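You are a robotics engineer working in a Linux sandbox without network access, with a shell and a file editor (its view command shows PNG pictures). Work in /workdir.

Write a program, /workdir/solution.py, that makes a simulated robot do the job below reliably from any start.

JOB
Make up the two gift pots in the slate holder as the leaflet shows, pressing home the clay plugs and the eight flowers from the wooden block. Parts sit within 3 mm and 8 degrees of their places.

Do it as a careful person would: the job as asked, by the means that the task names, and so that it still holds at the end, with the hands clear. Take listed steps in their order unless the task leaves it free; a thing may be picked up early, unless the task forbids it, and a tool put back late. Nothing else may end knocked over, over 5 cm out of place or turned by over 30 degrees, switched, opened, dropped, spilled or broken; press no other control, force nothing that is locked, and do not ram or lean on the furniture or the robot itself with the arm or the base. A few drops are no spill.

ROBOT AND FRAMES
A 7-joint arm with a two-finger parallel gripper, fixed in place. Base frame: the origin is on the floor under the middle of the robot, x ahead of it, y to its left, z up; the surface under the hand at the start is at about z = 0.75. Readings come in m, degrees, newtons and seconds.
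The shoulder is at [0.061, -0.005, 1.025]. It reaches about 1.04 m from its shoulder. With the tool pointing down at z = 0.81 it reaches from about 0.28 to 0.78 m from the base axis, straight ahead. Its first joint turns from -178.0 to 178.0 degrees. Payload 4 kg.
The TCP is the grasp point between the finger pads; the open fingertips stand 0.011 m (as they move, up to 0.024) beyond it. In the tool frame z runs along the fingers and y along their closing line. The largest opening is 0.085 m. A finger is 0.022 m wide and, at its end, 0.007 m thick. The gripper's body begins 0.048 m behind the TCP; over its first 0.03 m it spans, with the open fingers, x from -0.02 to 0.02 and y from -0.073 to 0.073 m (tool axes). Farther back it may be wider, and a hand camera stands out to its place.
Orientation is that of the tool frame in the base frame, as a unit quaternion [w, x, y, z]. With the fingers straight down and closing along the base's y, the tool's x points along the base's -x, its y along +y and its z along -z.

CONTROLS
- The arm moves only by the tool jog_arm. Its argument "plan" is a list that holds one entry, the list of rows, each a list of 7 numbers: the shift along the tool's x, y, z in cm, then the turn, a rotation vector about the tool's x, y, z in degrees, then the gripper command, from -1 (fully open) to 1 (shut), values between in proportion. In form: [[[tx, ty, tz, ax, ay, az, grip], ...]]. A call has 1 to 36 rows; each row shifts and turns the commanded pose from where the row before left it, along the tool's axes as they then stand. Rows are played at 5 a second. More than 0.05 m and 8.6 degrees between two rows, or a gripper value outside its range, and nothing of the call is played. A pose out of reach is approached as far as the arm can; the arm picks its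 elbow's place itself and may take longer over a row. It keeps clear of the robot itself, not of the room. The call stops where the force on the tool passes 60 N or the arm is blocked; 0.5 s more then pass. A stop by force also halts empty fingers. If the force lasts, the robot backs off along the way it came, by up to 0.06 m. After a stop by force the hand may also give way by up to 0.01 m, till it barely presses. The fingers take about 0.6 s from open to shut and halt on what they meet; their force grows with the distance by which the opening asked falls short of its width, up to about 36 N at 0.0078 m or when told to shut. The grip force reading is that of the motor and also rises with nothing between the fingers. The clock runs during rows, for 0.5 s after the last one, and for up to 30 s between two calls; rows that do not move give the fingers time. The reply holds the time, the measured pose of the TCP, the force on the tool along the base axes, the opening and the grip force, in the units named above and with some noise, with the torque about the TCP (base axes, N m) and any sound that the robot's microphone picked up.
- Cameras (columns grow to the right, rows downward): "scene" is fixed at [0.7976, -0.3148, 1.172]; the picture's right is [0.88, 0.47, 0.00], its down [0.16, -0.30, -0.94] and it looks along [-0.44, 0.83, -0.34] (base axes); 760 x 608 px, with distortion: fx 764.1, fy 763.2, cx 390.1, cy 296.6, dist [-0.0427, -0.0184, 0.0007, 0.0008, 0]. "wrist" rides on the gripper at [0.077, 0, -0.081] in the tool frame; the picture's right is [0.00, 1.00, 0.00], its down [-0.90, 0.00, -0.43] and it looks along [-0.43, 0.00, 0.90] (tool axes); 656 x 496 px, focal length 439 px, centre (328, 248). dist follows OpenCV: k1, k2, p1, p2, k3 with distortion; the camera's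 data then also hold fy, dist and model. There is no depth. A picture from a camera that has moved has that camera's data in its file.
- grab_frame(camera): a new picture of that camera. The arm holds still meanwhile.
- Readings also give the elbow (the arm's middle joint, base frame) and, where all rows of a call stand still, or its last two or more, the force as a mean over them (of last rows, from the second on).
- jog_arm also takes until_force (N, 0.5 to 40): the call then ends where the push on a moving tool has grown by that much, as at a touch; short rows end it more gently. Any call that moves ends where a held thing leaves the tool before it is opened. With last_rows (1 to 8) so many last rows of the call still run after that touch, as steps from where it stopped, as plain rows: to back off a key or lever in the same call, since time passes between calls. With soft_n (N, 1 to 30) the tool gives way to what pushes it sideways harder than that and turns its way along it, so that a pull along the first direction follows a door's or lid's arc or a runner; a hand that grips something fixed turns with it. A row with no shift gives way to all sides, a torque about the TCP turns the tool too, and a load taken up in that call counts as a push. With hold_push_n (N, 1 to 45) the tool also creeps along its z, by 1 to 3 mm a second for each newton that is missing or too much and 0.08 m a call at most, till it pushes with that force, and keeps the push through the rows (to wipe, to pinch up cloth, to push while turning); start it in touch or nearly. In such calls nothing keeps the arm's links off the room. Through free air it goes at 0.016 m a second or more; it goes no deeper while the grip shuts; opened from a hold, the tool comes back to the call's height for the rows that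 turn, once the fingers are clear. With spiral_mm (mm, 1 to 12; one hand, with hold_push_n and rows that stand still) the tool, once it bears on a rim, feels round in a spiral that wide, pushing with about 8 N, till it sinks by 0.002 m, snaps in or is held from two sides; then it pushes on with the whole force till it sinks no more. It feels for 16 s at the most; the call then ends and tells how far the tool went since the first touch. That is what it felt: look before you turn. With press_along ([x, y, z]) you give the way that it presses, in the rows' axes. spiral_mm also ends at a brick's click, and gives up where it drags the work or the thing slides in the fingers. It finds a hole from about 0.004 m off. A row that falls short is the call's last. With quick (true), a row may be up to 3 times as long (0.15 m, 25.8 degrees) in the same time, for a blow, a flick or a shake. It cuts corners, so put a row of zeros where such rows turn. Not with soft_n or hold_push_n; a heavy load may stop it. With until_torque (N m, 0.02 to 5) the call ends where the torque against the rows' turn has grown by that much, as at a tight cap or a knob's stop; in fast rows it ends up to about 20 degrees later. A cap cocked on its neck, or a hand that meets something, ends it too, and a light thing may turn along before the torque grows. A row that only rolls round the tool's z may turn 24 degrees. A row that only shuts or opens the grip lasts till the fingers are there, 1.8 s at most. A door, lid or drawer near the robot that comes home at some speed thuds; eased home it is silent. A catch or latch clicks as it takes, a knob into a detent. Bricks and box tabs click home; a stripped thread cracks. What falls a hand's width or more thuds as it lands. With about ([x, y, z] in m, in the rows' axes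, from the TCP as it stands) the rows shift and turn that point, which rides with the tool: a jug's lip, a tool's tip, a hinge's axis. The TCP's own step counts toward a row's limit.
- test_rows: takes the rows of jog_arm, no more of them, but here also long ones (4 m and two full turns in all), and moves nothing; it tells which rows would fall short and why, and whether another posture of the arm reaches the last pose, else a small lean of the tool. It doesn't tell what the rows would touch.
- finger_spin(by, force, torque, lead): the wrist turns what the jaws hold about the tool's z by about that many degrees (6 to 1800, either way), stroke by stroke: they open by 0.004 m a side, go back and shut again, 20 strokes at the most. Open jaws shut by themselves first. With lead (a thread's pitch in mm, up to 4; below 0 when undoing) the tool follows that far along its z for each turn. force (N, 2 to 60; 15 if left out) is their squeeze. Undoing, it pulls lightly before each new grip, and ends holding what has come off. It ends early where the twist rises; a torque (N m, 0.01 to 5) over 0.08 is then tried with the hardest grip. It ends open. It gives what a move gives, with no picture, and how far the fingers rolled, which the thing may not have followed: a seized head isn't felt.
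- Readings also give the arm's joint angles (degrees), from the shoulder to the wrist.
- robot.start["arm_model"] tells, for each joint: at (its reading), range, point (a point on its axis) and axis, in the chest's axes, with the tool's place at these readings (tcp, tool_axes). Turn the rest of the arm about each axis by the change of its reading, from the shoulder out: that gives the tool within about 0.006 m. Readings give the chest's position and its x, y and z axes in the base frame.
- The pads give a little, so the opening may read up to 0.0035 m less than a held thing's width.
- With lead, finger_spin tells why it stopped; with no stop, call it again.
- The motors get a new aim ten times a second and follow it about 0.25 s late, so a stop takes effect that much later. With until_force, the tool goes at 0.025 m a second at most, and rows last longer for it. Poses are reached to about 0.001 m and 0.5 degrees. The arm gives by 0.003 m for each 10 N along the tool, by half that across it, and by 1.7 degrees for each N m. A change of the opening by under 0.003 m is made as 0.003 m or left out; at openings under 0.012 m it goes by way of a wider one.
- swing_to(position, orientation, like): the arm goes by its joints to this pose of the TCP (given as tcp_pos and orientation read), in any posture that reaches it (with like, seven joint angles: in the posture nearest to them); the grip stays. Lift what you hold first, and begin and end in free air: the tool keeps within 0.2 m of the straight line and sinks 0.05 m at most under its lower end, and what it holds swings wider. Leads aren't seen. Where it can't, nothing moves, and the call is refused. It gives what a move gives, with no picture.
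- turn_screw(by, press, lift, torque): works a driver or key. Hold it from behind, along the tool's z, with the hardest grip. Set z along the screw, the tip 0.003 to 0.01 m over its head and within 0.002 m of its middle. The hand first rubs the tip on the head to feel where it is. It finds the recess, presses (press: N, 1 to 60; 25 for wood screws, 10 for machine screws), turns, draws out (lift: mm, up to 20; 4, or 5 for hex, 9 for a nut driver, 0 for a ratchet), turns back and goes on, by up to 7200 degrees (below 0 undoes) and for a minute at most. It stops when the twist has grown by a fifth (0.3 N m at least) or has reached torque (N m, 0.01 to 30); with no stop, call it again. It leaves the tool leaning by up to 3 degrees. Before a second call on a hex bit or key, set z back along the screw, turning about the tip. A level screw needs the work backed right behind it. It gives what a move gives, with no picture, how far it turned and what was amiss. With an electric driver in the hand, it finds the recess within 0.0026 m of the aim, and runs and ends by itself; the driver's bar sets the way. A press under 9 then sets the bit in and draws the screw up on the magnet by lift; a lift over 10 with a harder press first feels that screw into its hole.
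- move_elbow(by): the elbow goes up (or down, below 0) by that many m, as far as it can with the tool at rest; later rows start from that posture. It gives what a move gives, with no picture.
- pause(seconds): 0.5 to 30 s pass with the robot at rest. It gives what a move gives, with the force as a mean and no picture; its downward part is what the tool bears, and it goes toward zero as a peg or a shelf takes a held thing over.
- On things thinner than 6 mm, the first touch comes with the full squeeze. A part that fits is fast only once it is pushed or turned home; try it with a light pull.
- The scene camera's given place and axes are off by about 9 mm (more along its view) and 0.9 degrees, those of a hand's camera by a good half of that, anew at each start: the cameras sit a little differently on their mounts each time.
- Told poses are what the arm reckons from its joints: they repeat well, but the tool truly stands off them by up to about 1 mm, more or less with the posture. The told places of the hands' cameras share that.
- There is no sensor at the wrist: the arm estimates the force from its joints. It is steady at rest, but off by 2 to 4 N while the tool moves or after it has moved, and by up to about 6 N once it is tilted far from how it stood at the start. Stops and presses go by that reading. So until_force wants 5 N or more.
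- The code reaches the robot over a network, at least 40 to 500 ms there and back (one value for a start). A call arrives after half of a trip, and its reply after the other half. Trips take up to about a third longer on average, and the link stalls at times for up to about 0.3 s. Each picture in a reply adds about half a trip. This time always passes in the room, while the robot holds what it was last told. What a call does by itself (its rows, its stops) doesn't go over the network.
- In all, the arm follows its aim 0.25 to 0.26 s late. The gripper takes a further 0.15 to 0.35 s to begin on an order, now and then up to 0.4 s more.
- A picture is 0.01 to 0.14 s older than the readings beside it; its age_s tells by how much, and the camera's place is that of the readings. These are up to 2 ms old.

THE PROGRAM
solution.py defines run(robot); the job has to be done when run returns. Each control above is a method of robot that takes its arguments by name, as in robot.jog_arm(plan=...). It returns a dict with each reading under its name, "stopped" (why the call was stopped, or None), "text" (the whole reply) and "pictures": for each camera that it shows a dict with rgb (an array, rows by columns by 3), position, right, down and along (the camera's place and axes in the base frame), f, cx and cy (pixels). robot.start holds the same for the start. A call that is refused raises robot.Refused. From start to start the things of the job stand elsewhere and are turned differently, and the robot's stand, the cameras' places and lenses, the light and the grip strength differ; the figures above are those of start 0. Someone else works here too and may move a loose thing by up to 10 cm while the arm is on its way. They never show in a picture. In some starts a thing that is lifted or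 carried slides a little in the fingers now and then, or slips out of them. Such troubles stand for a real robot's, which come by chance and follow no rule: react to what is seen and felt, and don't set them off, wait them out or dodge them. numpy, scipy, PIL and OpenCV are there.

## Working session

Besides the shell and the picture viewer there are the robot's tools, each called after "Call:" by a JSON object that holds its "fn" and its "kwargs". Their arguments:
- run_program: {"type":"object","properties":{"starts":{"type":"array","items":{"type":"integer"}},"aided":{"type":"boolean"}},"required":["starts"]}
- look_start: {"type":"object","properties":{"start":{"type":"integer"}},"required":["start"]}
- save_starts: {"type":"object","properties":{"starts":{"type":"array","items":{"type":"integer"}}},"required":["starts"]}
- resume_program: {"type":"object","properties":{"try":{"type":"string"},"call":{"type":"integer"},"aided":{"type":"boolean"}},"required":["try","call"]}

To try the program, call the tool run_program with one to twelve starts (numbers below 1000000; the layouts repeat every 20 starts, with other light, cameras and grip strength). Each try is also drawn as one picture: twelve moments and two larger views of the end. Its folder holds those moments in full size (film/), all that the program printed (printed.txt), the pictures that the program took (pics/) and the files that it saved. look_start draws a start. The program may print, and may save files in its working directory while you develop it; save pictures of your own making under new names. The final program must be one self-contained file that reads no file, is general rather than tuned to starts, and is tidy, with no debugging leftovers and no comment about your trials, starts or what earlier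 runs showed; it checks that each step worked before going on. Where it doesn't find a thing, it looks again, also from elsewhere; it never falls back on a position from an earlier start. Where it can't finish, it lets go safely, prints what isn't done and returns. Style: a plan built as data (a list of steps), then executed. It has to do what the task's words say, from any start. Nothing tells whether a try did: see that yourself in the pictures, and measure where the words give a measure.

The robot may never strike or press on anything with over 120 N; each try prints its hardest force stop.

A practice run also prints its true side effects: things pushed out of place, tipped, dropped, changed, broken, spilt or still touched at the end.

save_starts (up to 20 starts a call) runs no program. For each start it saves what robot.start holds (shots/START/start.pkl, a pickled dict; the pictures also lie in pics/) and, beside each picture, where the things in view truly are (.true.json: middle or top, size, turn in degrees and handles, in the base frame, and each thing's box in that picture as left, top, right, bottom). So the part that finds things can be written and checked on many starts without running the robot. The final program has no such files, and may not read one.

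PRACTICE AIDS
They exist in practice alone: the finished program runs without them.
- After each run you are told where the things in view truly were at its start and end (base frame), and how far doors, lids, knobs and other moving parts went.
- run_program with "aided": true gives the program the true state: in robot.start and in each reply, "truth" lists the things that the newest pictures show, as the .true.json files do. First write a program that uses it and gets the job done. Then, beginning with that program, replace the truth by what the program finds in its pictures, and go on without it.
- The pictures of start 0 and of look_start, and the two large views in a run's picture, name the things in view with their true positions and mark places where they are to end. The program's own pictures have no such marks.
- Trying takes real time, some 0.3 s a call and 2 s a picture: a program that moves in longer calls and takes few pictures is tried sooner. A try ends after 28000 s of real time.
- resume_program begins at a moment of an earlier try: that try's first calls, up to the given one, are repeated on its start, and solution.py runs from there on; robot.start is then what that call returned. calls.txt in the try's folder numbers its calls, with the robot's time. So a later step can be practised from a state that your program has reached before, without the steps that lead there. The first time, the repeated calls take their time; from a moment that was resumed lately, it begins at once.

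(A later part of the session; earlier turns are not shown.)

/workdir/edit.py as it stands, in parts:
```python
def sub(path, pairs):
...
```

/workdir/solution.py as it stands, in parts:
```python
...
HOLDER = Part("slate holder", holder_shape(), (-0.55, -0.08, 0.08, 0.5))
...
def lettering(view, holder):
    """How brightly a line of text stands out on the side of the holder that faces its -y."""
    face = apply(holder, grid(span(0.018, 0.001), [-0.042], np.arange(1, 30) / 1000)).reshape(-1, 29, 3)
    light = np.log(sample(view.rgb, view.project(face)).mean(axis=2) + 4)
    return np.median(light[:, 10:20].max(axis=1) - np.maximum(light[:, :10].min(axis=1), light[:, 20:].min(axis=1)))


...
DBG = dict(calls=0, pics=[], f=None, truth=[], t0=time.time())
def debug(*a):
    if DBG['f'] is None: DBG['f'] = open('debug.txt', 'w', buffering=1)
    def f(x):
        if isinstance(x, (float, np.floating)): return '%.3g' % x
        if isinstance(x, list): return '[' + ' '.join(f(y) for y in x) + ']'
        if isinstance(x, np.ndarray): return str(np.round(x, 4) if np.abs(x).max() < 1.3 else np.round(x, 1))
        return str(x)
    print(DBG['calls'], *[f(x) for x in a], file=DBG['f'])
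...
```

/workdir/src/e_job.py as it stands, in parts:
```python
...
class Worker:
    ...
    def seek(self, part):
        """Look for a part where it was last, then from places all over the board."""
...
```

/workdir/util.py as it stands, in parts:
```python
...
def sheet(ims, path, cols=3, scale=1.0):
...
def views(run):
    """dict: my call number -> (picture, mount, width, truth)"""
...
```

```bash
cd /workdir && sed -n 1,330p src/e_job.py
```

```text
# ---------------------------------------------------------------- the work

HEADINGS = range(0, 360, 15)
SAFE_GAP = 0.012  # the room that the hand likes to have round it
RELEASE = 0.012  # how far the fingers open to let go
CUP_TILTS = {tilt: tilt / 8 for tilt in (0, 12, 20, 28, 36, 44, 52)}  # of the hand on an upright pot or plug, with their costs
FLOWER_TILTS = {tilt: abs(tilt) / 4 for tilt in (0, 8, 15, -15, -25)}


def likest(options, T):
    """Of (tool pose, cost) pairs, the pose that is turned most like T."""
    return min((S for S, _ in options), key=lambda S: norm(S[:3, :3] - T[:3, :3]))


def can_stand(hold):
    """Whether a part, held like this, can be stood up with the hand clear of the board."""
    return apply(inverse(hold), np.vstack(HAND_BOXES))[:, 2].min() > 0.025


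class Worker:
    """Carries out the steps of the plan."""

    def __init__(self, robot):
        self.robot, self.arm, self.bench = robot, Arm(robot), Bench()
        self.held, self.hold = None, None  # the part in the fingers, and its pose in the tool frame

    # ---- getting about

    def cheapest(self, options, width, without=None, standoff=0.0, sequel=None):
        """Of (tool pose, cost) pairs the cheapest within reach, with its cost.

        Lack of room for the hand adds to the cost, and so does what sequel(pose) gives for the move that is to follow.
        """
        obstacles = self.bench.obstacles(without) if self.bench.poses else np.zeros((0, 3))
        priced = [(T, cost + abs(roll_of(T)) / 200 + abs(roll_of(T) - roll_of(self.arm.at)) / 200) for T, cost in options]
        choice, least = None, np.inf
        for T, cost in sorted(priced, key=lambda option: option[1]):
            if cost < least and within_reach(T) and within_reach(raised(T, standoff)):
                gap = np.clip(clearance(T, width, obstacles), 0, SAFE_GAP)
                cost += 2.5 * (SAFE_GAP - gap) / (gap + 0.001)
                cost += sequel(T) if sequel and cost < least else 0
                choice, least = (T, cost) if cost < least else (choice, least)
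        return choice, least

    def choose(self, options, width, without=None, standoff=0.0, sequel=None):
        choice, _ = self.cheapest(options, width, without, standoff, sequel)
        if choice is None:
            raise Setback("out of reach")
        debug("choose", choice[:3, 3], "roll", roll_of(choice), "lean", 180 - tilt_of(choice), "gap", clearance(choice, width, self.bench.obstacles(without)) if self.bench.poses else 1, "cost", _)  #DBG
        return choice

    def travel(self, goal):
        """Up, across and down, with the hand and its load clear of all that stands near the way."""
        arm = self.arm
        load = [apply(self.hold, self.held.shape.body)] if self.held else []
        points = np.vstack(finger_boxes(arm.width) + HAND_BOXES + load)
        hang = max(-(points @ T[2, :3]).min() for T in (arm.at, goal))
        z = self.bench.highest_between(arm.at[:3, 3], goal[:3, 3]) + hang + 0.02
        start, end = (drawn_in(at_height(T, max(z, T[2, 3]))) for T in (arm.at, goal))
        arm.move(start, start, end, end, end, goal)
        if not arm.met_something() and not alike(arm.at, goal, 0.04):
            arm.move(drawn_in(at_height(arm.at, max(z + 0.05, arm.at[2, 3]))))
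            arm.swing_to(drawn_in(raised(end, 0.05)))
            arm.move(end, end, goal)
        self.check_grip()
        if arm.met_something():
            raise Setback("the arm was stopped on its way")
        if not alike(arm.at, goal, 0.004):
            arm.move(goal)

    def vantage(self, eyes, target):
        """A tool pose that puts the camera at one of the eyes, the first preferred, with the target well in view."""
        options = []
        for rank, eye in enumerate(eyes):
            for heading in HEADINGS:
                R = hand_down(heading, 25)
                sight = (R @ TOLD_MOUNT[:3, :3]).T @ (target - eye)
                options.append((pose(eye - R @ TOLD_MOUNT[:3, 3], R), rank + 4 * max(0, sight[1] / sight[2] - 0.15)))
        return self.choose(options, OPEN)

    def above(self, spot, height):
        """A tool pose for looking down on a spot, from as nearly overhead as the arm can."""
        out = np.r_[spot[:2] - SHOULDER[:2], 0]
        eyes = [SHOULDER + unit(out) * r for r in np.linspace(norm(out), 0.5, 6)]
        return self.vantage([np.r_[eye[:2], BOARD_TOP + height] for eye in eyes], np.r_[spot[:2], BOARD_TOP])

    def look_from(self, tool):
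        self.travel(tool)
        return self.look()

    def look(self):
        """A picture in which the part in the fingers has been checked, and then blanked out."""
        view = self.arm.look()
        self.check_grip()
        if not self.held:
            return view
        if self.held in FLOWERS: debug_hold(self, self.hold)  #DBG
        if self.held not in FLOWERS:
            self.check_hold(view)
        return view.without([apply(view.tool @ self.hold, hull) for hull in self.held.shape.hulls])

    def seek(self, part):
        """Look for a part where it was last, then from places all over the board."""
        bench = self.bench
        last = [bench.poses[part][:3, 3]] if part in bench.poses else []
        lookouts = apply(bench.board, grid((-0.18, -0.36, 0.05, 0.27), (-0.06, 0.1), [0]))
        for spot in last + sorted(lookouts, key=lambda p: norm(p - last[0]) if last else 0):
            if bench.find(part, [self.look_from(self.above(spot, 0.48 if self.held else 0.4))]):
                return
        raise Setback(f"the {part.name} is not to be seen")

    def approach(self, part, options, width, standoff, without=None, sequel=None):
        """Look at a part from over the best of the tool poses that options() gives, following it if it has moved.

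        Gives that tool pose, brought up to date.
        """
        for _ in range(4):
            goal = self.choose(options(), width, without, standoff, sequel)
            if self.bench.confirm(part, self.look_from(raised(goal, standoff))):
                return likest(options(), goal)
            self.seek(HOLDER if part in self.bench.seated else part)
        raise Setback(f"the {part.name} does not stay in sight")

    # ---- the first look round

    def survey(self):
        """Find the board and all that stands on it. The scene camera points roughly at the work."""
        arm, bench = self.arm, self.bench
        scene = self.robot.start["pictures"]["scene"]
        eye, along = np.array(scene["position"]), np.array(scene["along"])
        ahead = bearing(eye + along * (0.9 - eye[2]) / along[2] - SHOULDER)
        arm.calibrate()
        arm.move(at_height(arm.at, 1.16))
        views = []
        for offset in (-25, 0, 25, 50, -50):
            tool = self.above(SHOULDER + turn("z", ahead + offset) @ [0.55, 0, 0], 0.55)
            arm.swing_to(tool)
            views.append(self.look_from(tool))
            if len(views) >= 3 and bench.find_board(views):
                break
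        else:
            raise Setback("the board is not to be seen")
        parts = (HOLDER, BLOCK, BLUE_POT, GREEN_PLUG, BROWN_PLUG, WHITE_POT)
        for part in [part for part in parts if not bench.find(part, views)]:
            self.seek(part)

    def true_up_camera(self):
        """A thing must seem to be in the same place with the hand turned either way: adjust the camera's mount so."""
        arm, bench = self.arm, self.bench
        part = min((HOLDER, BLOCK), key=lambda part: abs(norm((bench.poses[part][:3, 3] - SHOULDER)[:2]) - 0.45))
        out = (bench.poses[part][:3, 3] - SHOULDER) * [1, 1, 0]
        spot = np.r_[SHOULDER[:2] + unit(out[:2]) * np.clip(norm(out), 0.35, 0.64), 0.96]
        places, slopes = [], []
        for side in (90, -90):
            view = self.look_from(pose(spot, hand_down(bearing(out) + side)))
            if not bench.confirm(part, view):
                self.seek(part)
                raise Setback(f"the {part.name} has moved")
            places.append(middle(part.shape, bench.poses[part]))
            slopes.append(np.cross(view.tool[:3, :2].T, places[-1] - view.tool[:3, 3]).T[:2])
        error = np.r_[np.degrees(np.linalg.solve(slopes[0] - slopes[1], (places[1] - places[0])[:2])), 0]
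        debug("true up", error)  #DBG
        if norm(error) > 2:
            raise Setback(f"the {part.name} has moved")
        arm.mount = pose(rotation=turn(error, norm(error))) @ arm.mount

    def count_flowers(self):
        self.survey_rack()
        if any(self.bench.has_lost(flower) for flower in FLOWERS):
            raise Setback("not all flowers are to be seen")

    def survey_rack(self):
        for _ in range(3):
            view = self.look_from(self.above(self.bench.poses[BLOCK][:3, 3], 0.4))
            if self.bench.confirm(BLOCK, view):
                return self.bench.read_rack(view)
            self.seek(BLOCK)
        raise Setback("the flower block does not stay in sight")

    def face_holder(self):
        """The holder's front is the side with the lettering; left and right are as seen from there."""
        bench, seen = self.bench, []
        for sideways in (0, 0.1, -0.1):
            for _ in range(2):
                holder = bench.poses[HOLDER] = bench.poses[HOLDER] @ pose(rotation=turn("z", 180))
                eyes = apply(holder, [(sideways, -0.042 - slope * h, h) for slope in (0.48, 0.38) for h in (0.4, 0.32, 0.25)])
                view = self.look_from(self.vantage(eyes, holder[:3, 3]))
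                if not bench.confirm(HOLDER, view):
                    self.seek(HOLDER)
                    continue
                seen.append((bench.poses[HOLDER], lettering(view, bench.poses[HOLDER])))
                debug("lettering", seen[-1][1])  #DBG
                if seen[-1][1] > 0.25:
                    return
        raise Setback("the holder's lettering is not to be seen")

    # ---- taking and letting go

    def grasps(self, part, T):
        """Tool poses that take a part at pose T by its waist, with their costs."""
        waist, axis, options = apply(T, part.waist * UP), T[:3, 2], []
        depth = 0.01 if part in FLOWERS else 0.013 if part.shape is POT else 0.005
        if tilt_of(T) < 20:
            tilts = FLOWER_TILTS if part in FLOWERS else CUP_TILTS
            return [(holding(waist, hand_down(heading, tilt), part.width, depth), cost)
                    for heading in HEADINGS for tilt, cost in tilts.items()]
        for heading, tilt in grid(bearing(axis) + np.array([0, 180]), span(24 if part in FLOWERS else 48, 4)):
            if part in FLOWERS:
                grasp = holding(waist, hand_down(heading, tilt), part.width, depth)
                lowest = apply(grasp, np.vstack(finger_boxes(part.width)))[:, 2].min()
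                options.append((raised(grasp, max(0, waist[2] - part.shape.radius - lowest)), abs(tilt) / 4))
                continue
            grasp = holding(apply(T, 0.046 * UP), hand_down(heading, tilt), part.width, 0.012)
            options.append((grasp, abs(tilt) / 30 + (0 if can_stand(inverse(grasp) @ T) else 15)))
        return options

    def grips(self, part):
        return abs(self.arm.width - part.width) < 0.0035

    def close_on(self, part, T, grasp):
        """Go down to the grasp and shut the fingers on the part at pose T."""
        arm = self.arm
        arm.move(backed(grasp, 0.05))
        if arm.feel_toward(grasp, 8) > 0.005:
            raise Setback(f"something is in the way to the {part.name}")
        arm.squeeze(part.width, fully=part not in FLOWERS)
        if not self.grips(part):
            raise Setback(f"the fingers did not get the {part.name}")
        self.held, self.hold = part, inverse(arm.at) @ T
        self.hold[1, 3] -= apply(self.hold, part.waist * UP)[1]

    def pick(self, part, sequel):
        """Take a loose part, standing or lying, after a fresh look at it. sequel(hold) prices what is to follow."""
        arm, bench, opening = self.arm, self.bench, min(part.width + 0.022, OPEN)
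        arm.open_to(opening)
        grasp = self.approach(part, lambda: self.grasps(part, bench.poses[part]), opening, 0.07, part,
                              lambda grasp: sequel(inverse(grasp) @ bench.poses[part]))
        self.close_on(part, bench.poses[part], grasp)
        del bench.poses[part]
        arm.move(raised(arm.at, 0.02), step=0.01)

    def check_grip(self):
        """If the held part has gone, note where it may have landed."""
        part = self.held
        if part and not self.grips(part):
            self.bench.poses[part], self.held = pose([*self.arm.at[:2, 3], BOARD_TOP]), None
            raise Setback(f"the {part.name} slipped out of the fingers")

    def check_hold(self, view):
        """See whether a pot or plug has slid in the fingers."""
        shape, T = self.held.shape, view.tool @ self.hold
        slides = grid(span(0.006, 0.001), [0], span(0.012, 0.001)) @ view.tool[:3, :3].T
        slid, _ = best_near(shape, T, slides, span(12, 3), [view], 3, view.tool[:3, 1], coarse=True)
        (seen, score), = best([fit(shape, T, [view], LOOSE), fit(shape, slid, [view], LOOSE, (10, 6, 4, 3, 2))], 1)
        debug_fit(self.bench, self.held, seen, score, view)  #DBG
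        debug_hold(self, inverse(view.tool) @ seen)  #DBG
        if score > SURE and (norm(seen[:3, 3] - T[:3, 3]) > 0.0025 or angle(seen[:3, 2], T[:3, 2]) > 2):
            self.hold = inverse(view.tool) @ seen

    def let_go(self):
        """Open the fingers and lift them clear. Gives the pose at which the part was left."""
        arm, T = self.arm, self.arm.at @ self.hold
        arm.open_to(self.held.width + RELEASE)
        self.held = None
        arm.move(raised(arm.at, 0.07), step=0.02)
        return T

    def set_aside(self):
        """Put the held part on a free spot of the board: upright if the hand can do that, else lying as it is."""
        arm, bench, part, upright = self.arm, self.bench, self.held, can_stand(self.hold)

        def over_origin():
            R = (arm.at @ self.hold)[:3, :3]
            R = aligning(R[:, 2], UP) @ R if upright else R
            body = part.shape.body @ R.T
            return pose(-np.r_[body[:, :2].mean(axis=0), body[:, 2].min()], R) @ inverse(self.hold)

        spots = apply(bench.board, grid(span(0.28, 0.04), span(0.12, 0.03), [BOARD.height]))
        room = cdist(spots[:, :2], np.vstack(bench.bodies())[:, :2]).min(axis=1)
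        out = norm((spots - SHOULDER)[:, :2], axis=1)
        costs = 4 * norm(spots - arm.at[:3, 3], axis=1) + 60 * np.maximum(0, 0.08 - room) + 20 * np.maximum(0, out - 0.55)
        turns = [pose(rotation=turn("z", heading)) @ over_origin() for heading in HEADINGS]
        options = [(pose(spot) @ T, cost) for spot, cost in zip(spots[room > 0.045], costs[room > 0.045]) for T in turns]
        self.look_from(raised(self.choose(options, OPEN, standoff=0.08), 0.08))
        goal = pose([*middle(part.shape, arm.at @ self.hold)[:2], BOARD_TOP]) @ over_origin()
        arm.move(raised(goal, 0.065))
        arm.feel_toward(raised(goal, -0.004), 6)
        bench.poses[part] = self.let_go()

    def press(self, home, snaps, limit):
        """Push toward the tool pose home in small steps, till there is one more snap than these or the force is at its limit."""
        arm = self.arm
        for _ in range(20):
            if arm.snaps > snaps or arm.push > limit:
                return True
            if arm.at[2, 3] < home[2, 3] - 0.003:
                break
            arm.move(at_height(home, arm.at[2, 3] - 0.0015))
        return False

    def press_from_above(self, plug, top, limit, without):
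        """Press with the shut fingers on the point that top() gives. True if what is there went home."""
        arm = self.arm

        def touches():
            return [(holding(top(), hand_down(heading, tilt), 0, 0), tilt / 4) for heading in HEADINGS for tilt in (0, 10, 20)]

        arm.open_to(0)
        goal, snaps = self.approach(plug, touches, 0, 0.06, without), arm.snaps
        arm.move(raised(goal, 0.01))
        arm.feel_toward(raised(goal, -0.003), 6)
        home = self.press(raised(goal, -0.002), snaps, limit)
        arm.move(raised(goal, 0.06))
        return home

    # ---- pots and plugs

    def put_in(self, part, side):
        """Set a pot into a socket, or a plug into the pot there with one hole to the front."""
        arm, bench = self.arm, self.bench

        def seatings(hold):
            yaws = yaw_of(bench.poses[HOLDER]) + np.array((0, 120, 240) if part.shape is PLUG else HEADINGS)
            return [(pose(bench.seat(part, side) + 0.004 * UP, turn("z", yaw)) @ inverse(hold), 0) for yaw in yaws]

        def can_be_seated(hold):
            return any(within_reach(T) and within_reach(raised(T, 0.09)) for T, _ in seatings(hold))
```

```bash
cd /workdir && sed -n 331,640p src/e_job.py; cat src/z_debug.py; cat build.py
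```

```text
        for _ in range(4):
            if not self.held:
                self.pick(part, lambda hold: 0 if tilt_of(bench.poses[part]) > 20 or can_be_seated(hold) else 50)
            if tilt_of(arm.at @ self.hold) < 40 and can_be_seated(self.hold):
                break
            self.set_aside()
        else:
            raise Setback(f"the {part.name} cannot be held so as to go in")
        goal = self.approach(HOLDER, lambda: seatings(self.hold), part.width + RELEASE, 0.08)
        arm.move(raised(goal, 0.05))
        if arm.feel_toward(raised(goal, -0.008), 6) > 0.016:
            raise Setback(f"the {part.name} does not go in")
        arm.move(at_height(goal, arm.at[2, 3]))
        bench.poses[part] = pose(bench.seat(part, side), turn("z", yaw_of(self.let_go())))
        bench.seated[part] = side
        if not self.sits_right(part, self.look()):
            del bench.seated[part]
            raise Setback(f"the {part.name} does not sit right")

    def sits_right(self, part, view):
        bench = self.bench
        if not bench.confirm(part, view, 0.006):
            return False
        off = bench.poses[part][:3, 3] - bench.seat(part, bench.seated[part])
        skew = bench.skew(part) if part.shape is PLUG else 0
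        debug("sits", part.name, off * 1000, skew)  #DBG
        return norm(off[:2]) < 0.003 and abs(off[2]) < 0.005 and abs(skew) < 4

    def press_plug(self, plug):
        if not self.press_from_above(plug, lambda: apply(self.bench.poses[plug], HOLES["middle"]), 32, plug):
            raise Setback(f"the {plug.name} did not go home")
        self.sits_right(plug, self.look())  #DBG

    # ---- flowers

    def draw_flower(self, flower, sequel):
        """Draw a flower of this kind out of the block, holding it by its head."""
        arm, bench, opening = self.arm, self.bench, flower.width + 0.02
        hole = next(hole for hole in bench.rack if bench.rack[hole] is flower)
        arm.open_to(opening)
        grasp = self.approach(BLOCK, lambda: self.grasps(flower, bench.in_rack(hole)), opening, 0.09, hole,
                              lambda grasp: sequel(inverse(grasp) @ bench.in_rack(hole)))
        del bench.rack[hole]
        self.close_on(flower, bench.in_rack(hole), grasp)
        arm.move(raised(arm.at, 0.028), step=0.007)
        self.look()  #DBG

    def fetch(self, flower, sequel):
        """Take a flower of this kind: one that has fallen, or else one from the block."""
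        bench = self.bench
        if bench.has_lost(flower):
            self.survey_rack()
        if bench.has_lost(flower):
            self.seek(flower)
            self.pick(flower, lambda hold: 0)
        else:
            bench.poses.pop(flower, None)
            self.draw_flower(flower, sequel)

    def swivel_stem(self, sequel):
        """Swivel a flower that was picked up lying between the fingers, by bearing its stem's end against the board's edge."""
        arm, bench, flower, hold = self.arm, self.bench, self.held, self.hold
        bend = np.degrees(np.arctan2(-hold[0, 2], -hold[2, 2]))
        holds = {tilt: turned(hold, apply(hold, flower.waist * UP), turn("y", -bend - tilt)) for tilt in FLOWER_TILTS}
        tilt = min(holds, key=lambda tilt: FLOWER_TILTS[tilt] + sequel(holds[tilt]))

        def starts():
            ways = [(spot, hand_down(bearing(out * bend), slant * np.sign(bend) - bend), slant)
                    for spot, out in bench.board_edges() for slant in (25, 32, 39, 46)]
            return [(pose(spot + 0.0035 * UP - R @ hold[:3, 3], R), slant / 10) for spot, R, slant in ways]

        def arc(start):
            axis, slant = start[:3, 1], bend + np.degrees(np.arcsin(start[2, 0]))
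            tip, head = apply(start @ hold, [0 * UP, flower.waist * UP])
            return [turned(turned(start, head, turn(axis, s * (bend + tilt))), tip, turn(axis, -s * slant))
                    for s in np.linspace(0, 1, 7)]

        def price(start):
            stretch = 30 * max(0, norm((start[:3, 3] - SHOULDER)[:2]) - 0.55)
            return 5 * norm(start[:3, 3] - arm.at[:3, 3]) + stretch + self.cheapest([(arc(start)[-1], 0)], flower.width)[1]

        chosen = self.choose(starts(), flower.width, None, 0.05, price)
        bench.refit_board(self.look_from(self.above(chosen[:3, 3], 0.3)))
        start = min((T for T, _ in starts()), key=lambda T: norm(T - chosen))
        off_edge = pose(0.01 * np.sign(bend) * np.cross(start[:3, 1], UP)) @ start
        debug("swivel", bend, tilt, start[:3, 3], off_edge[:3, 3], arc(start)[-1][:3, 3], 180 - tilt_of(start))  #DBG
        self.travel(raised(off_edge, 0.02))
        if not arm.move(off_edge):
            raise Setback("the board's edge is out of reach")
        arm.move(*arc(start), step=0.004)
        self.note_stem_end(apply(start, hold[:3, 3]), arm.at)
        arm.move(raised(arm.at, 0.02))

    def note_stem_end(self, point, tool):
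        """With the tool at this pose the held flower's stem is known to run from its head toward the point."""
        T = tool @ self.hold
        head = middle(self.held.shape, T)
        debug_hold(self, inverse(tool) @ turned(T, head, aligning(T[:3, 2], head - point)))  #DBG
        self.hold = inverse(tool) @ turned(T, head, aligning(T[:3, 2], head - point))

    def sight_stem(self, near):
        """Hold the flower before the bare board, near this tool pose, and see where its stem ends."""
        bench, flower = self.bench, self.held
        near = pose([*near[:2, 3], 1.0], aligning(near[:3, 2], -UP) @ near[:3, :3])
        things = np.vstack(bench.bodies())
        options = []
        for shift in disc(0.15, 0.025):
            T = pose(shift) @ near
            eye, tip = (T @ self.arm.mount)[:3, 3], (T @ self.hold)[:3, 3]
            ray = unit(tip - eye)
            behind = apply(inverse(bench.board), eye + ray * (BOARD_TOP - eye[2]) / ray[2])
            room = min(norm(np.cross(things - eye, ray), axis=1).min(), (BOARD.size / 2 - np.abs(behind))[:2].min())
            options.append((T, 5 * norm(shift) + 100 * max(0, 0.04 - room)))
        view = self.look_from(self.choose(options, flower.width))
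        tip, head = apply(view.tool @ self.hold, [0 * UP, flower.waist * UP])
        pixel = stem_tip(view, head, tip)
        if pixel is None:
            raise Setback(f"the stem of the {flower.name} is not to be seen")
        eye, ray = view.camera[:3, 3], view.ray(pixel)
        far = (head - eye) @ ray + np.sqrt(max(0, flower.waist ** 2 - norm(np.cross(head - eye, ray)) ** 2))
        self.note_stem_end(eye + far * ray, view.tool)

    def plantings(self, hold, plug, hole):
        """Tool poses that have a stem, held like this, home in its hole."""
        foot = self.bench.in_plug(plug, hole)[:3, 3]
        outward = yaw_of(self.bench.poses[plug]) + bearing(HOLES[hole])
        stem = hand_down(outward) @ hold[:3, 2]
        upright = turn(np.cross(stem, UP), max(0, angle(stem, UP) - 1.5)) @ hand_down(outward)
        return [(pose(foot - R @ hold[:3, 3], R), 0) for R in (turn("z", heading) @ upright for heading in HEADINGS)]

    def aim(self, plug, hole):
        """Bring the held flower's stem over its hole by sight. Gives the tool pose at which it is home."""
        bench, flower, width = self.bench, self.held, self.held.width + RELEASE / 2
        for _ in range(3):
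            self.sight_stem(self.choose(self.plantings(self.hold, plug, hole), width, plug, 0.06))
            home = self.approach(plug, lambda: self.plantings(self.hold, plug, hole), width, 0.06, plug)
            self.arm.move(raised(home, PLANTED_DEPTH + 0.008), step=0.015)
            view = self.look()
            if not bench.stem_strays(flower, view.tool @ self.hold, view):
                break
        if not bench.confirm(plug, view, 0.003):
            raise Setback(f"the {plug.name} has moved")
        error = bench.in_plug(plug, hole)[:3, 3] - (view.tool @ self.hold)[:3, 3]
        debug("aim", error * 1000)  #DBG
        return pose(error) @ view.tool

    def insert(self, plug, hole):
        """Feel the held flower's stem into its hole, and push it till it snaps or slides in the fingers."""
        arm, bench, flower = self.arm, self.bench, self.held
        home, snaps = self.aim(plug, hole), arm.snaps
        arm.move(raised(home, PLANTED_DEPTH + 0.006))
        for _ in range(4):
            before = arm.at[2, 3]
            left = arm.feel_toward(raised(home, 0.001), 5, step=0.0015)
            if left < 0.002 or arm.snaps > snaps or before - arm.at[2, 3] < 0.0006:
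                break
        if left > 0.008 and arm.snaps == snaps and self.grips(flower):
            short = PLANTED_DEPTH - 0.001 - (arm.at[2, 3] - home[2, 3])
            debug("short", short * 1000)  #DBG
            self.hold = inverse(arm.at) @ raised(arm.at @ self.hold, short if short > -0.009 else 0)
            raise Setback(f"the {flower.name} does not go in")
        if self.grips(flower):
            self.press(home, snaps, 22)
        debug("depth", (home[2, 3] - arm.at[2, 3] + PLANTED_DEPTH) * 1000, "snap", arm.snaps - snaps)  #DBG
        if arm.snaps == snaps and self.grips(flower) and bench.stem_strays(flower, arm.at @ self.hold, arm.look()):
            raise Setback(f"the stem of the {flower.name} has missed its hole")

    def check_upright(self, place):
        """A flower that is home stands upright. One that leans is drawn out again."""
        arm, bench, flower = self.arm, self.bench, self.bench.planted[place]
        opening = flower.width + RELEASE
        arm.open_to(opening)
        self.approach(place[0], lambda: self.grasps(flower, bench.in_plug(*place)), opening, 0.06, place)
        T = bench.leaning(place, self.look())
        if tilt_of(T) > 3.5:
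            self.close_on(flower, T, likest(self.grasps(flower, T), arm.at))
            del bench.planted[place]
            arm.move(raised(arm.at, 0.028), step=0.007)
            raise Setback(f"the {flower.name} stood askew in its hole")

    def note_planted(self, flower, place, view):
        """Whether the view shows the flower's head over its hole. If so it is noted as standing there."""
        bench = self.bench
        debug("head", bench.has_colour(flower, bench.in_plug(*place), [view]))  #DBG
        if bench.has_colour(flower, bench.in_plug(*place), [view]) > 0.3:
            bench.planted[place] = flower
        return place in bench.planted

    def plant(self, flower, plug, hole):
        """Set a flower into its hole, see that it stands there, and press it till it snaps home."""
        arm, bench, place, snaps = self.arm, self.bench, (plug, hole), self.arm.snaps

        def price(hold):
            return self.cheapest(self.plantings(hold, plug, hole), flower.width + RELEASE / 2, plug, 0.07)[1]

        if not self.held and bench.has_lost(flower):
            view = self.look_from(self.above(bench.poses[plug][:3, 3], 0.35))
            if bench.confirm(plug, view):
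                self.note_planted(flower, place, view)
        if place not in bench.planted:
            if not self.held:
                self.fetch(flower, price)
            if abs(self.hold[0, 2]) > 0.7:
                self.swivel_stem(price)
            self.insert(plug, hole)
            self.let_go()
            if not self.note_planted(flower, place, self.look()):
                raise Setback(f"the {flower.name} does not stand in its hole")
        if arm.snaps > snaps:
            return
        self.check_upright(place)
        if not self.press_from_above(plug, lambda: apply(bench.in_plug(*place), flower.shape.height * UP), 20, place):
            del bench.planted[place]
            raise Setback(f"the {flower.name} did not go home")
        if arm.snaps == snaps:
            self.check_upright(place)

    def square_up(self, plug):
        """Planting can nudge a pot round in its socket. If it has, turn it back by its middle flower."""
        arm, bench, place = self.arm, self.bench, (plug, "middle")
        flower = bench.planted[place]
        opening = flower.width + 0.02

        def grasps():
            return self.grasps(flower, bench.in_plug(*place))

        for leeway in (3, 4, 5):
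            arm.open_to(opening)
            self.approach(HOLDER, grasps, opening, 0.06, place)
            view = self.look()
            if not bench.confirm(plug, view):
                raise Setback(f"the {plug.name} is not to be seen")
            bench.turn_to_holes(plug, view)
            debug("skew", bench.skew(plug))  #DBG
            if abs(bench.skew(plug)) < leeway:
                return
            self.close_on(flower, bench.in_plug(*place), likest(grasps(), arm.at))
            arm.move(turned(arm.at, bench.poses[plug][:3, 3], turn("z", -bench.skew(plug))))
            self.let_go()
        raise Setback(f"the {plug.name} stays askew")

    # ---- after a setback, and at the end

    def recover(self):
        """Come up clear of everything, with the fingers open unless they hold a part."""
        arm = self.arm
        if not self.held and arm.width < OPEN - 0.025:
            arm.open_to(arm.width + 0.02)
        arm.move(at_height(arm.at, max(arm.at[2, 3], 0.95)), step=0.02)

    def finish(self):
        """Put down what is still held, and lift the hand away."""
        self.recover()
        if self.held:
            self.set_aside()
        self.arm.open_to(OPEN)
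        self.arm.move(at_height(self.arm.at, max(self.arm.at[2, 3], 1.05)))
        self.look_from(self.above(self.bench.poses[HOLDER][:3, 3], 0.4))  #DBG


# ---------------------------------------------------------------- the plan

OUTER_HOLES = ("front", "back left", "back right")
PLAN = [
    ("look over the bench", Worker.survey, ()),
    ("true up the camera", Worker.true_up_camera, ()),
    ("count the flowers", Worker.count_flowers, ()),
    ("find the holder's front", Worker.face_holder, ()),
    ("white pot into the left socket", Worker.put_in, (WHITE_POT, "left")),
    ("blue pot into the right socket", Worker.put_in, (BLUE_POT, "right")),
    ("green plug into the white pot", Worker.put_in, (GREEN_PLUG, "left")),
    ("press the green plug home", Worker.press_plug, (GREEN_PLUG,)),
    ("brown plug into the blue pot", Worker.put_in, (BROWN_PLUG, "right")),
    ("press the brown plug home", Worker.press_plug, (BROWN_PLUG,)),
    *[(f"bunny tail into the green plug, {hole}", Worker.plant, (BUNNY_TAIL, GREEN_PLUG, hole)) for hole in OUTER_HOLES],
    *[(f"statice into the brown plug, {hole}", Worker.plant, (STATICE, BROWN_PLUG, hole)) for hole in OUTER_HOLES],
    ("cotton boll into the green plug, middle", Worker.plant, (COTTON_BOLL, GREEN_PLUG, "middle")),
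    ("straw flower into the brown plug, middle", Worker.plant, (STRAW_FLOWER, BROWN_PLUG, "middle")),
    ("see that the white pot faces the front", Worker.square_up, (GREEN_PLUG,)),
    ("see that the blue pot faces the front", Worker.square_up, (BROWN_PLUG,)),
]
TRIES = 6


def carry_out(worker, name, action, arguments):
    for _ in range(TRIES):
        try:
            debug("=====", name); debug_state(worker, name)  #DBG
            worker.arm.raise_elbow()
            action(worker, *arguments)
            return True
        except (Setback, worker.robot.Refused) as setback:
            print(f"{name}: {setback}")
            debug("SETBACK", setback)  #DBG
            with suppress(worker.robot.Refused):
                worker.recover()
    return False


def run(robot):
    worker, steps = Worker(robot), list(PLAN)
    while steps and carry_out(worker, *steps[0]):
        steps.pop(0)
    carry_out(worker, "clear the hand", Worker.finish, ())
    print("Not done: " + "; ".join(name for name, *_ in steps) if steps else "Both gift pots are made up.")


import pickle, time
np.set_printoptions(precision=4, suppress=True, linewidth=200)
DBG = dict(calls=0, pics=[], f=None, truth=[], t0=time.time())
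def debug(*a):
    if DBG['f'] is None: DBG['f'] = open('debug.txt', 'w', buffering=1)
    def f(x):
        if isinstance(x, (float, np.floating)): return '%.3g' % x
        if isinstance(x, list): return '[' + ' '.join(f(y) for y in x) + ']'
        if isinstance(x, np.ndarray): return str(np.round(x, 4) if np.abs(x).max() < 1.3 else np.round(x, 1))
        return str(x)
    print(DBG['calls'], *[f(x) for x in a], file=DBG['f'])
def debug_reply(arm):
    r = arm.reply
    if r is not arm.robot.start: DBG['calls'] += 1
    extra = [l[:170] for l in r['text'].split('\n') if not l.startswith(('t:', 'tcp_pos', 'orientation', 'wrist_', 'gripper_', 'joint', 'elbow', 'chest', 'mean force', 'truth'))]
    debug('  jog', '%.0f' % r['t'], np.round(arm.at[:3, 3] * 1000, 1), 'F', np.round(r['wrist_force'], 1).tolist(), 'w', arm.width * 1000, 'g', r['gripper_force'], 'J3', r['joint angles'][2], 'J7', r['joint angles'][6], *extra)
def debug_picture(arm, reply):
    DBG['calls'] += 1; DBG['truth'] = reply.get('truth') or []
    with open('views.pkl', 'ab') as f: pickle.dump((DBG['calls'], arm.mount, arm.width, DBG['truth']), f)
def near_truth(part, c):
    key = {'slate holder': 'slate', 'flower block': 'flower block', 'white pot': 'white gift', 'blue pot': 'blue gift', 'green plug': 'green clay', 'brown plug': 'brown clay'}.get(part.name, 'wired ' + part.name)
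    ts = [t for t in DBG['truth'] if t['name'].startswith(key)]
    return min(ts, key=lambda t: norm(c - t['centre'])) if ts else None
def centre(shape, T): return apply(T, [0, 0, shape.height / 2])
def debug_fit(bench, part, T, score, view):
    c = centre(part.shape, T); t = near_truth(part, c)
    debug('fit', part.name, c, 'yaw %.1f tilt %.1f' % (yaw_of(T), tilt_of(T)), 'score', score, *(('err', np.round((c - t['centre']) * 1000, 1).tolist(), wrap(yaw_of(T) - t['yaw'], 60), t['tilt']) if t else ()))
def debug_tip(view, olive, guess, tip, gain):
    debug('tip', guess, tip - guess, 'gain', gain)
def debug_hold(w, H):
    p = w.held; c = centre(p.shape, w.arm.at @ H); t = near_truth(p, c)
    debug('hold', p.name, np.round(H[:3, 3] * 1000, 1).tolist(), 'change', np.round((H[:3, 3] - w.hold[:3, 3]) * 1000, 1).tolist(), angle(H[:3, 2], w.hold[:3, 2]),
          *(('truth in hand', np.round(apply(inverse(w.arm.at), t['centre']) * 1000, 1).tolist(), 'mine', np.round(centre(p.shape, H) * 1000, 1).tolist(), 'tilt', t['tilt']) if t else ()))

ALL = {p.name: p for p in (HOLDER, BLOCK, WHITE_POT, BLUE_POT, GREEN_PLUG, BROWN_PLUG, *FLOWERS)}
def debug_state(w, name):
    b = w.bench; L = lambda a: None if a is None else np.array(a).tolist()
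    S = dict(call=DBG['calls'], step=name, mount=L(w.arm.mount), grip=w.arm.grip, board=L(b.board), grey=L(b.grey), poses={p.name: L(T) for p, T in b.poses.items()},
             seated={p.name: s for p, s in b.seated.items()}, rack={h: f.name for h, f in b.rack.items()}, planted={(p.name, h): f.name for (p, h), f in b.planted.items()},
             held=w.held and w.held.name, hold=L(w.hold))
    with open('states.txt', 'a') as f: print(repr(S), file=f)
def resumed(robot, S):
    w = Worker(robot); b = w.bench; A = lambda a: None if a is None else np.array(a)
    w.arm.mount, w.arm.grip, b.board, b.grey = A(S['mount']), S['grip'], A(S['board']), A(S['grey'])
    b.poses = {ALL[p]: A(T) for p, T in S['poses'].items()}; b.seated = {ALL[p]: s for p, s in S['seated'].items()}
    b.rack = {h: ALL[f] for h, f in S['rack'].items()}; b.planted = {(ALL[p], h): ALL[f] for (p, h), f in S['planted'].items()}
    w.held, w.hold = ALL.get(S['held']), A(S['hold']); DBG['calls'] = S['call']
    return w, PLAN[[s[0] for s in PLAN].index(S['step']):]
import sys, glob
final = len(sys.argv) > 1 and sys.argv[1] == 'final'
files = sorted(f for f in glob.glob('src/*.py') if not (final and 'z_debug' in f))
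text = ''.join(open(f).read() for f in files)
if final: text = ''.join(l for l in text.splitlines(True) if not l.rstrip().endswith('#DBG'))
elif len(sys.argv) > 1: text += open(sys.argv[1]).read()
open('solution.py', 'w').write(text)
compile(text, 'solution.py', 'exec'); print(len(text.splitlines()), 'lines')
```

```bash
cd /workdir && cat util.py && ls runs | tail -15 && grep -n "find\|board" runs/039_start119/debug.txt | grep -v jog | head -30 && ls runs/039_start119/pics | head -30
```

```text
import cv2, numpy as np
def sheet(ims, path, cols=3, scale=1.0):
    ims=[cv2.resize(i,None,fx=scale,fy=scale,interpolation=cv2.INTER_AREA if scale<1 else cv2.INTER_CUBIC) for i in ims]
    h=max(i.shape[0] for i in ims); w=max(i.shape[1] for i in ims)
    rows=(len(ims)+cols-1)//cols
    out=np.zeros((rows*h,cols*w,3),np.uint8)
    for k,i in enumerate(ims):
        if i.ndim==2: i=np.dstack([i]*3)
        out[k//cols*h:k//cols*h+i.shape[0],k%cols*w:k%cols*w+i.shape[1]]=i
    cv2.imwrite(path,out[:,:,::-1])
import glob, json
def pics(run, cam='wrist'):
    out=[]
    for f in sorted(glob.glob(f'runs/{run}/pics/*_{cam}.png')):
        p=json.load(open(f[:-4]+'.json')); p={k:(np.array(v) if isinstance(v,list) else v) for k,v in p.items()}
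        p['rgb']=cv2.imread(f)[:,:,::-1].copy(); p['n']=int(f.split('/')[-1].split('_')[0]); out.append(p)
    return out
def truth(start):
    T={}
    for c in ['scene','wrist']:
        for t in json.load(open(f'shots/{start%20}/pics/000_{c}.true.json'))['things']: T.setdefault(t['name'],{})[tuple(t['centre'])]=t
    return {k:list(v.values()) for k,v in T.items()}
import pickle
def log(run):
    return pickle.load(open(f'runs/{run}/log.pkl','rb'))
def things(L):
    T={}
    for l in L:
        for t in l[2]: T.setdefault(t['name'],{})[tuple(t['centre'])]=t
    return {k:list(v.values()) for k,v in T.items()}
def views(run):
    """dict: my call number -> (picture, mount, width, truth)"""
    L=[]
    with open(f'runs/{run}/views.pkl','rb') as f:
        while True:
            try: L.append(pickle.load(f))
            except EOFError: break
    files=sorted(glob.glob(f'runs/{run}/pics/*_wrist.png'), key=lambda f:int(f.split('/')[-1].split('_')[0]))[1:]
    class D(dict):
        def __getitem__(s,k):
            f,l=dict.__getitem__(s,k)
            p=json.load(open(f[:-4]+'.json')); p={k:(np.array(v) if isinstance(v,list) else v) for k,v in p.items()}
            p['rgb']=cv2.imread(f)[:,:,::-1].copy()
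            return (p,)+tuple(l[1:])
    if len(files)!=len(L): print('count differs',len(files),len(L))
    return D({l[0]:(f,l) for f,l in zip(files,L)})
def crops(run, ns, path='v/a.png', box=(90,400,180,480), cols=4, scale=1.3):
    V=views(run); ims=[]
    for n in ns:
        im=V[n][0]['rgb'][box[0]:box[1],box[2]:box[3]].copy(); cv2.putText(im,str(n),(5,20),0,0.6,(255,0,0),2); ims.append(im)
    sheet(ims,path,cols,scale)
034_start101
035_start101
036_start101
037_start101
038_start101
039_start107
039_start111
039_start112
039_start113
039_start114
039_start115
039_start116
039_start117
039_start118
039_start119
15:11 board [0.4584 0.018  0.7484] 93.3 0.563
16:11 find slate holder [0.822 0.41 0.404]
17:11 find flower block [0.757 0.431 0.367]
18:11 find blue pot [0 0 0]
19:11 find green plug [0.857 0]
20:11 find brown plug [0.255 0.195 0.172]
21:11 find white pot [0.838 0.323 0.26]
24:13 find blue pot [0 0 0]
27:15 find blue pot [0 0]
30:17 find blue pot []
33:19 find blue pot []
36:21 find blue pot [0.936]
39:23 find brown plug [0.853 0.853]
54:29 ===== find the holder's front
000_scene.json
000_scene.png
000_wrist.json
000_wrist.png
007_wrist.json
007_wrist.png
011_wrist.json
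011_wrist.png
015_wrist.json
015_wrist.png
018_wrist.json
018_wrist.png
020_wrist.json
020_wrist.png
023_wrist.json
023_wrist.png
025_wrist.json
025_wrist.png
028_wrist.json
028_wrist.png
030_wrist.json
030_wrist.png
033_wrist.json
033_wrist.png
036_wrist.json
036_wrist.png
038_wrist.json
038_wrist.png
041_wrist.json
041_wrist.png
```

```bash
cd /workdir && python3 -c "
from util import *
V=views('039_start119'); ks=sorted(V)[:9]; print(ks)
ims=[]
for n in ks:
    im=V[n][0]['rgb'].copy(); cv2.putText(im,str(n),(5,20),0,0.6,(255,0,0),2); ims.append(im)
    print(n,[(t['name'],np.round(t['centre'],3).tolist(),t['tilt']) for t in V[n][3] if 'blue' in t['name'] or 'brown' in t['name']])
sheet(ims,'v/a.png',3,0.8)
"
```

```text
[5, 8, 11, 13, 15, 17, 19, 21, 23]
5 [('blue gift pot', [0.35, 0.031, 0.786], 0), ('brown clay plug', [0.298, 0.267, 0.788], 0)]
8 [('blue gift pot', [0.35, 0.031, 0.786], 0), ('brown clay plug', [0.298, 0.267, 0.788], 0)]
11 [('blue gift pot', [0.35, 0.031, 0.786], 0), ('brown clay plug', [0.298, 0.267, 0.788], 0)]
13 [('blue gift pot', [0.35, 0.031, 0.786], 0), ('brown clay plug', [0.298, 0.267, 0.788], 0)]
15 [('blue gift pot', [0.35, 0.031, 0.786], 0), ('brown clay plug', [0.298, 0.267, 0.788], 0)]
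17 [('blue gift pot', [0.35, 0.031, 0.786], 0), ('brown clay plug', [0.298, 0.267, 0.788], 0)]
19 [('blue gift pot', [0.35, 0.031, 0.786], 0), ('brown clay plug', [0.298, 0.267, 0.788], 0)]
21 [('blue gift pot', [0.35, 0.031, 0.786], 0), ('brown clay plug', [0.298, 0.267, 0.788], 0)]
23 [('blue gift pot', [0.35, 0.031, 0.786], 0), ('brown clay plug', [0.298, 0.267, 0.788], 0)]
```

View /workdir/v/a.png

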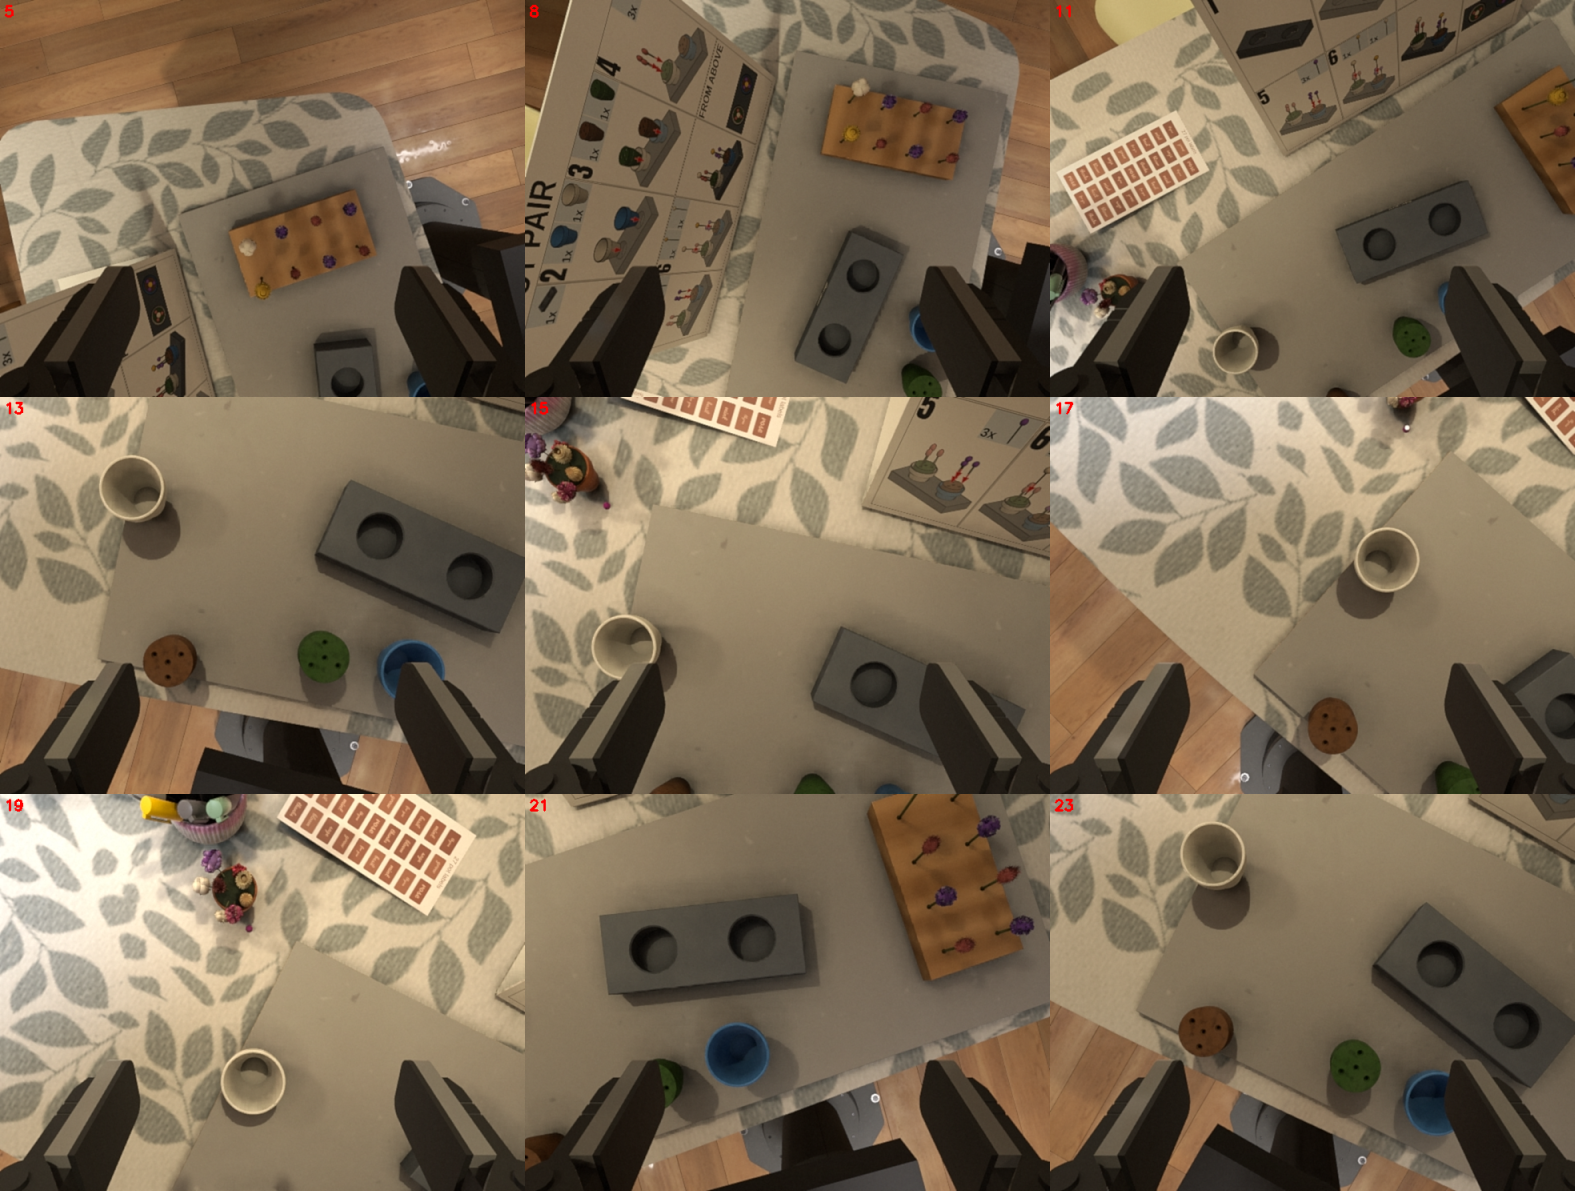

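```bash
cd /workdir && cat edit.py && python3 - <<'EOF'
from edit import sub
sub('src/e_job.py', [
("""        bench, seen = self.bench, []
        for sideways""", """        bench = self.bench
        for sideways"""),
("""                    self.seek(HOLDER)
                    continue
                seen.append((bench.poses[HOLDER], lettering(view, bench.poses[HOLDER])))
                debug("lettering", seen[-1][1])  #DBG
                if seen[-1][1] > 0.25:
                    return
""", """                    self.seek(HOLDER)
                elif lettering(view, bench.poses[HOLDER]) > 0.25:
                    debug("lettering", lettering(view, bench.poses[HOLDER]))  #DBG
                    return
"""),
])
EOF
python3 build.py final && grep -n -i "debug\|truth\|DBG\|start[0-9 ]\|trial\|open(" solution.py; python3 -m pyflakes solution.py 2>&1 | head; awk 'length>130' solution.py | wc -l; ls runs/039_start119 | head -20; cat final_check.py end_check.py
```

```text
def sub(path, pairs):
    s=open(path).read()
    for a,b in pairs:
        if isinstance(a,tuple):
            i=s.index(a[0]); j=s.index(a[1],i) if a[1] else len(s); s=s[:i]+b+s[j:]
        else:
            assert s.count(a)==1,(a,s.count(a)); s=s.replace(a,b)
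    open(path,'w').write(s)
1439 lines
1218:            tip, head = apply(start @ hold, [0 * UP, flower.waist * UP])
1228:        start = min((T for T, _ in starts()), key=lambda T: norm(T - chosen))
python3.13: No module named pyflakes
0
calls.txt
debug.txt
film
film.png
pics
printed.txt
solution.py
states.txt
views.pkl
import sys,glob,pickle,numpy as np
def last_truth(d):
    L=[]
    with open(d+'/views.pkl','rb') as f:
        while True:
            try: L.append(pickle.load(f))
            except EOFError: break
    return L
def rel(T,H):
    a=np.radians(H['yaw']); d=np.subtract(T['centre'],H['centre'])*1000
    return np.array([np.cos(a)*d[0]+np.sin(a)*d[1],-np.sin(a)*d[0]+np.cos(a)*d[1]])
for d in sorted(sum([glob.glob(f'runs/{a}_*') for a in sys.argv[1:]],[])):
    H=None; hist={}
    for n,m,w,tr in last_truth(d):
        for t in tr:
            if t['name'].startswith('slate'): H=t
        for t in tr:
            for key,x in (('white',-52),('blue',52),('green',-52),('brown',52)):
                if H and t['name'].startswith(key) and t['centre'][2]<0.806 and t['centre'][2]>0.794:
                    r=rel(t,H)-[x,0]
                    if np.linalg.norm(r)<10:
                        v=(round(r[0],1),round(r[1],1))+(((t['yaw']-H['yaw']+60)%120-60,) if key in('green','brown') else ())
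                        h=hist.setdefault(key,[])
                        if not h or h[-1][1]!=v: h.append((n,v))
    print(d)
    for k in ('white','blue') if 0 else hist: print('  ',k,' '.join('%d:%s'%(n,','.join('%g'%x for x in v)) for n,v in hist[k]))
import sys,glob,pickle,numpy as np
def load(d):
    L=[]
    with open(d+'/views.pkl','rb') as f:
        while True:
            try: L.append(pickle.load(f))
            except EOFError: break
    return L
def judge(tr):
    H=[t for t in tr if t['name'].startswith('slate')]
    if not H: return 'no holder'
    H=H[0]; a=np.radians(H['yaw']); R=np.array([[np.cos(a),np.sin(a),0],[-np.sin(a),np.cos(a),0],[0,0,1]])
    outer=[15*np.array([np.cos(b),np.sin(b)]) for b in np.radians([-90,30,150])]
    want={'white':[(-52,0,796)],'blue':[(52,0,796)],'green':[(-52,0,802)],'brown':[(52,0,802)],
      'wired bunny':[(-52+x,y,854) for x,y in outer],'wired statice':[(52+x,y,851) for x,y in outer],'wired cotton':[(-52,0,869)],'wired straw':[(52,0,868)]}
    out=[]
    for k,ps in want.items():
        got=[(R@(np.subtract(t['centre'],[*H['centre'][:2],0])*1000),t) for t in tr if t['name'].startswith(k)]
        for p in ps:
            if not got: out.append(k+' unseen'); continue
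            q,t=min(got,key=lambda g:np.linalg.norm(g[0]-p)); e=q-p
            s='%s %.1f'%(k.split()[-1][:3],np.hypot(*e[:2]))
            if abs(e[2])>0.5: s+=' Z%+.0f'%e[2]
            if t.get('tilt',0)>0: s+=' T%d'%t['tilt']
            if k in('green','brown'): s+=' %+d°'%((t['yaw']-H['yaw']+60)%120-60)
            out.append(s)
    return ' | '.join(out)
if __name__=='__main__':
  for d in sorted(sum([glob.glob(f'runs/{a}_*') for a in sys.argv[1:]],[])):
    print(d[5:],judge(load(d)[-1][3]))
```

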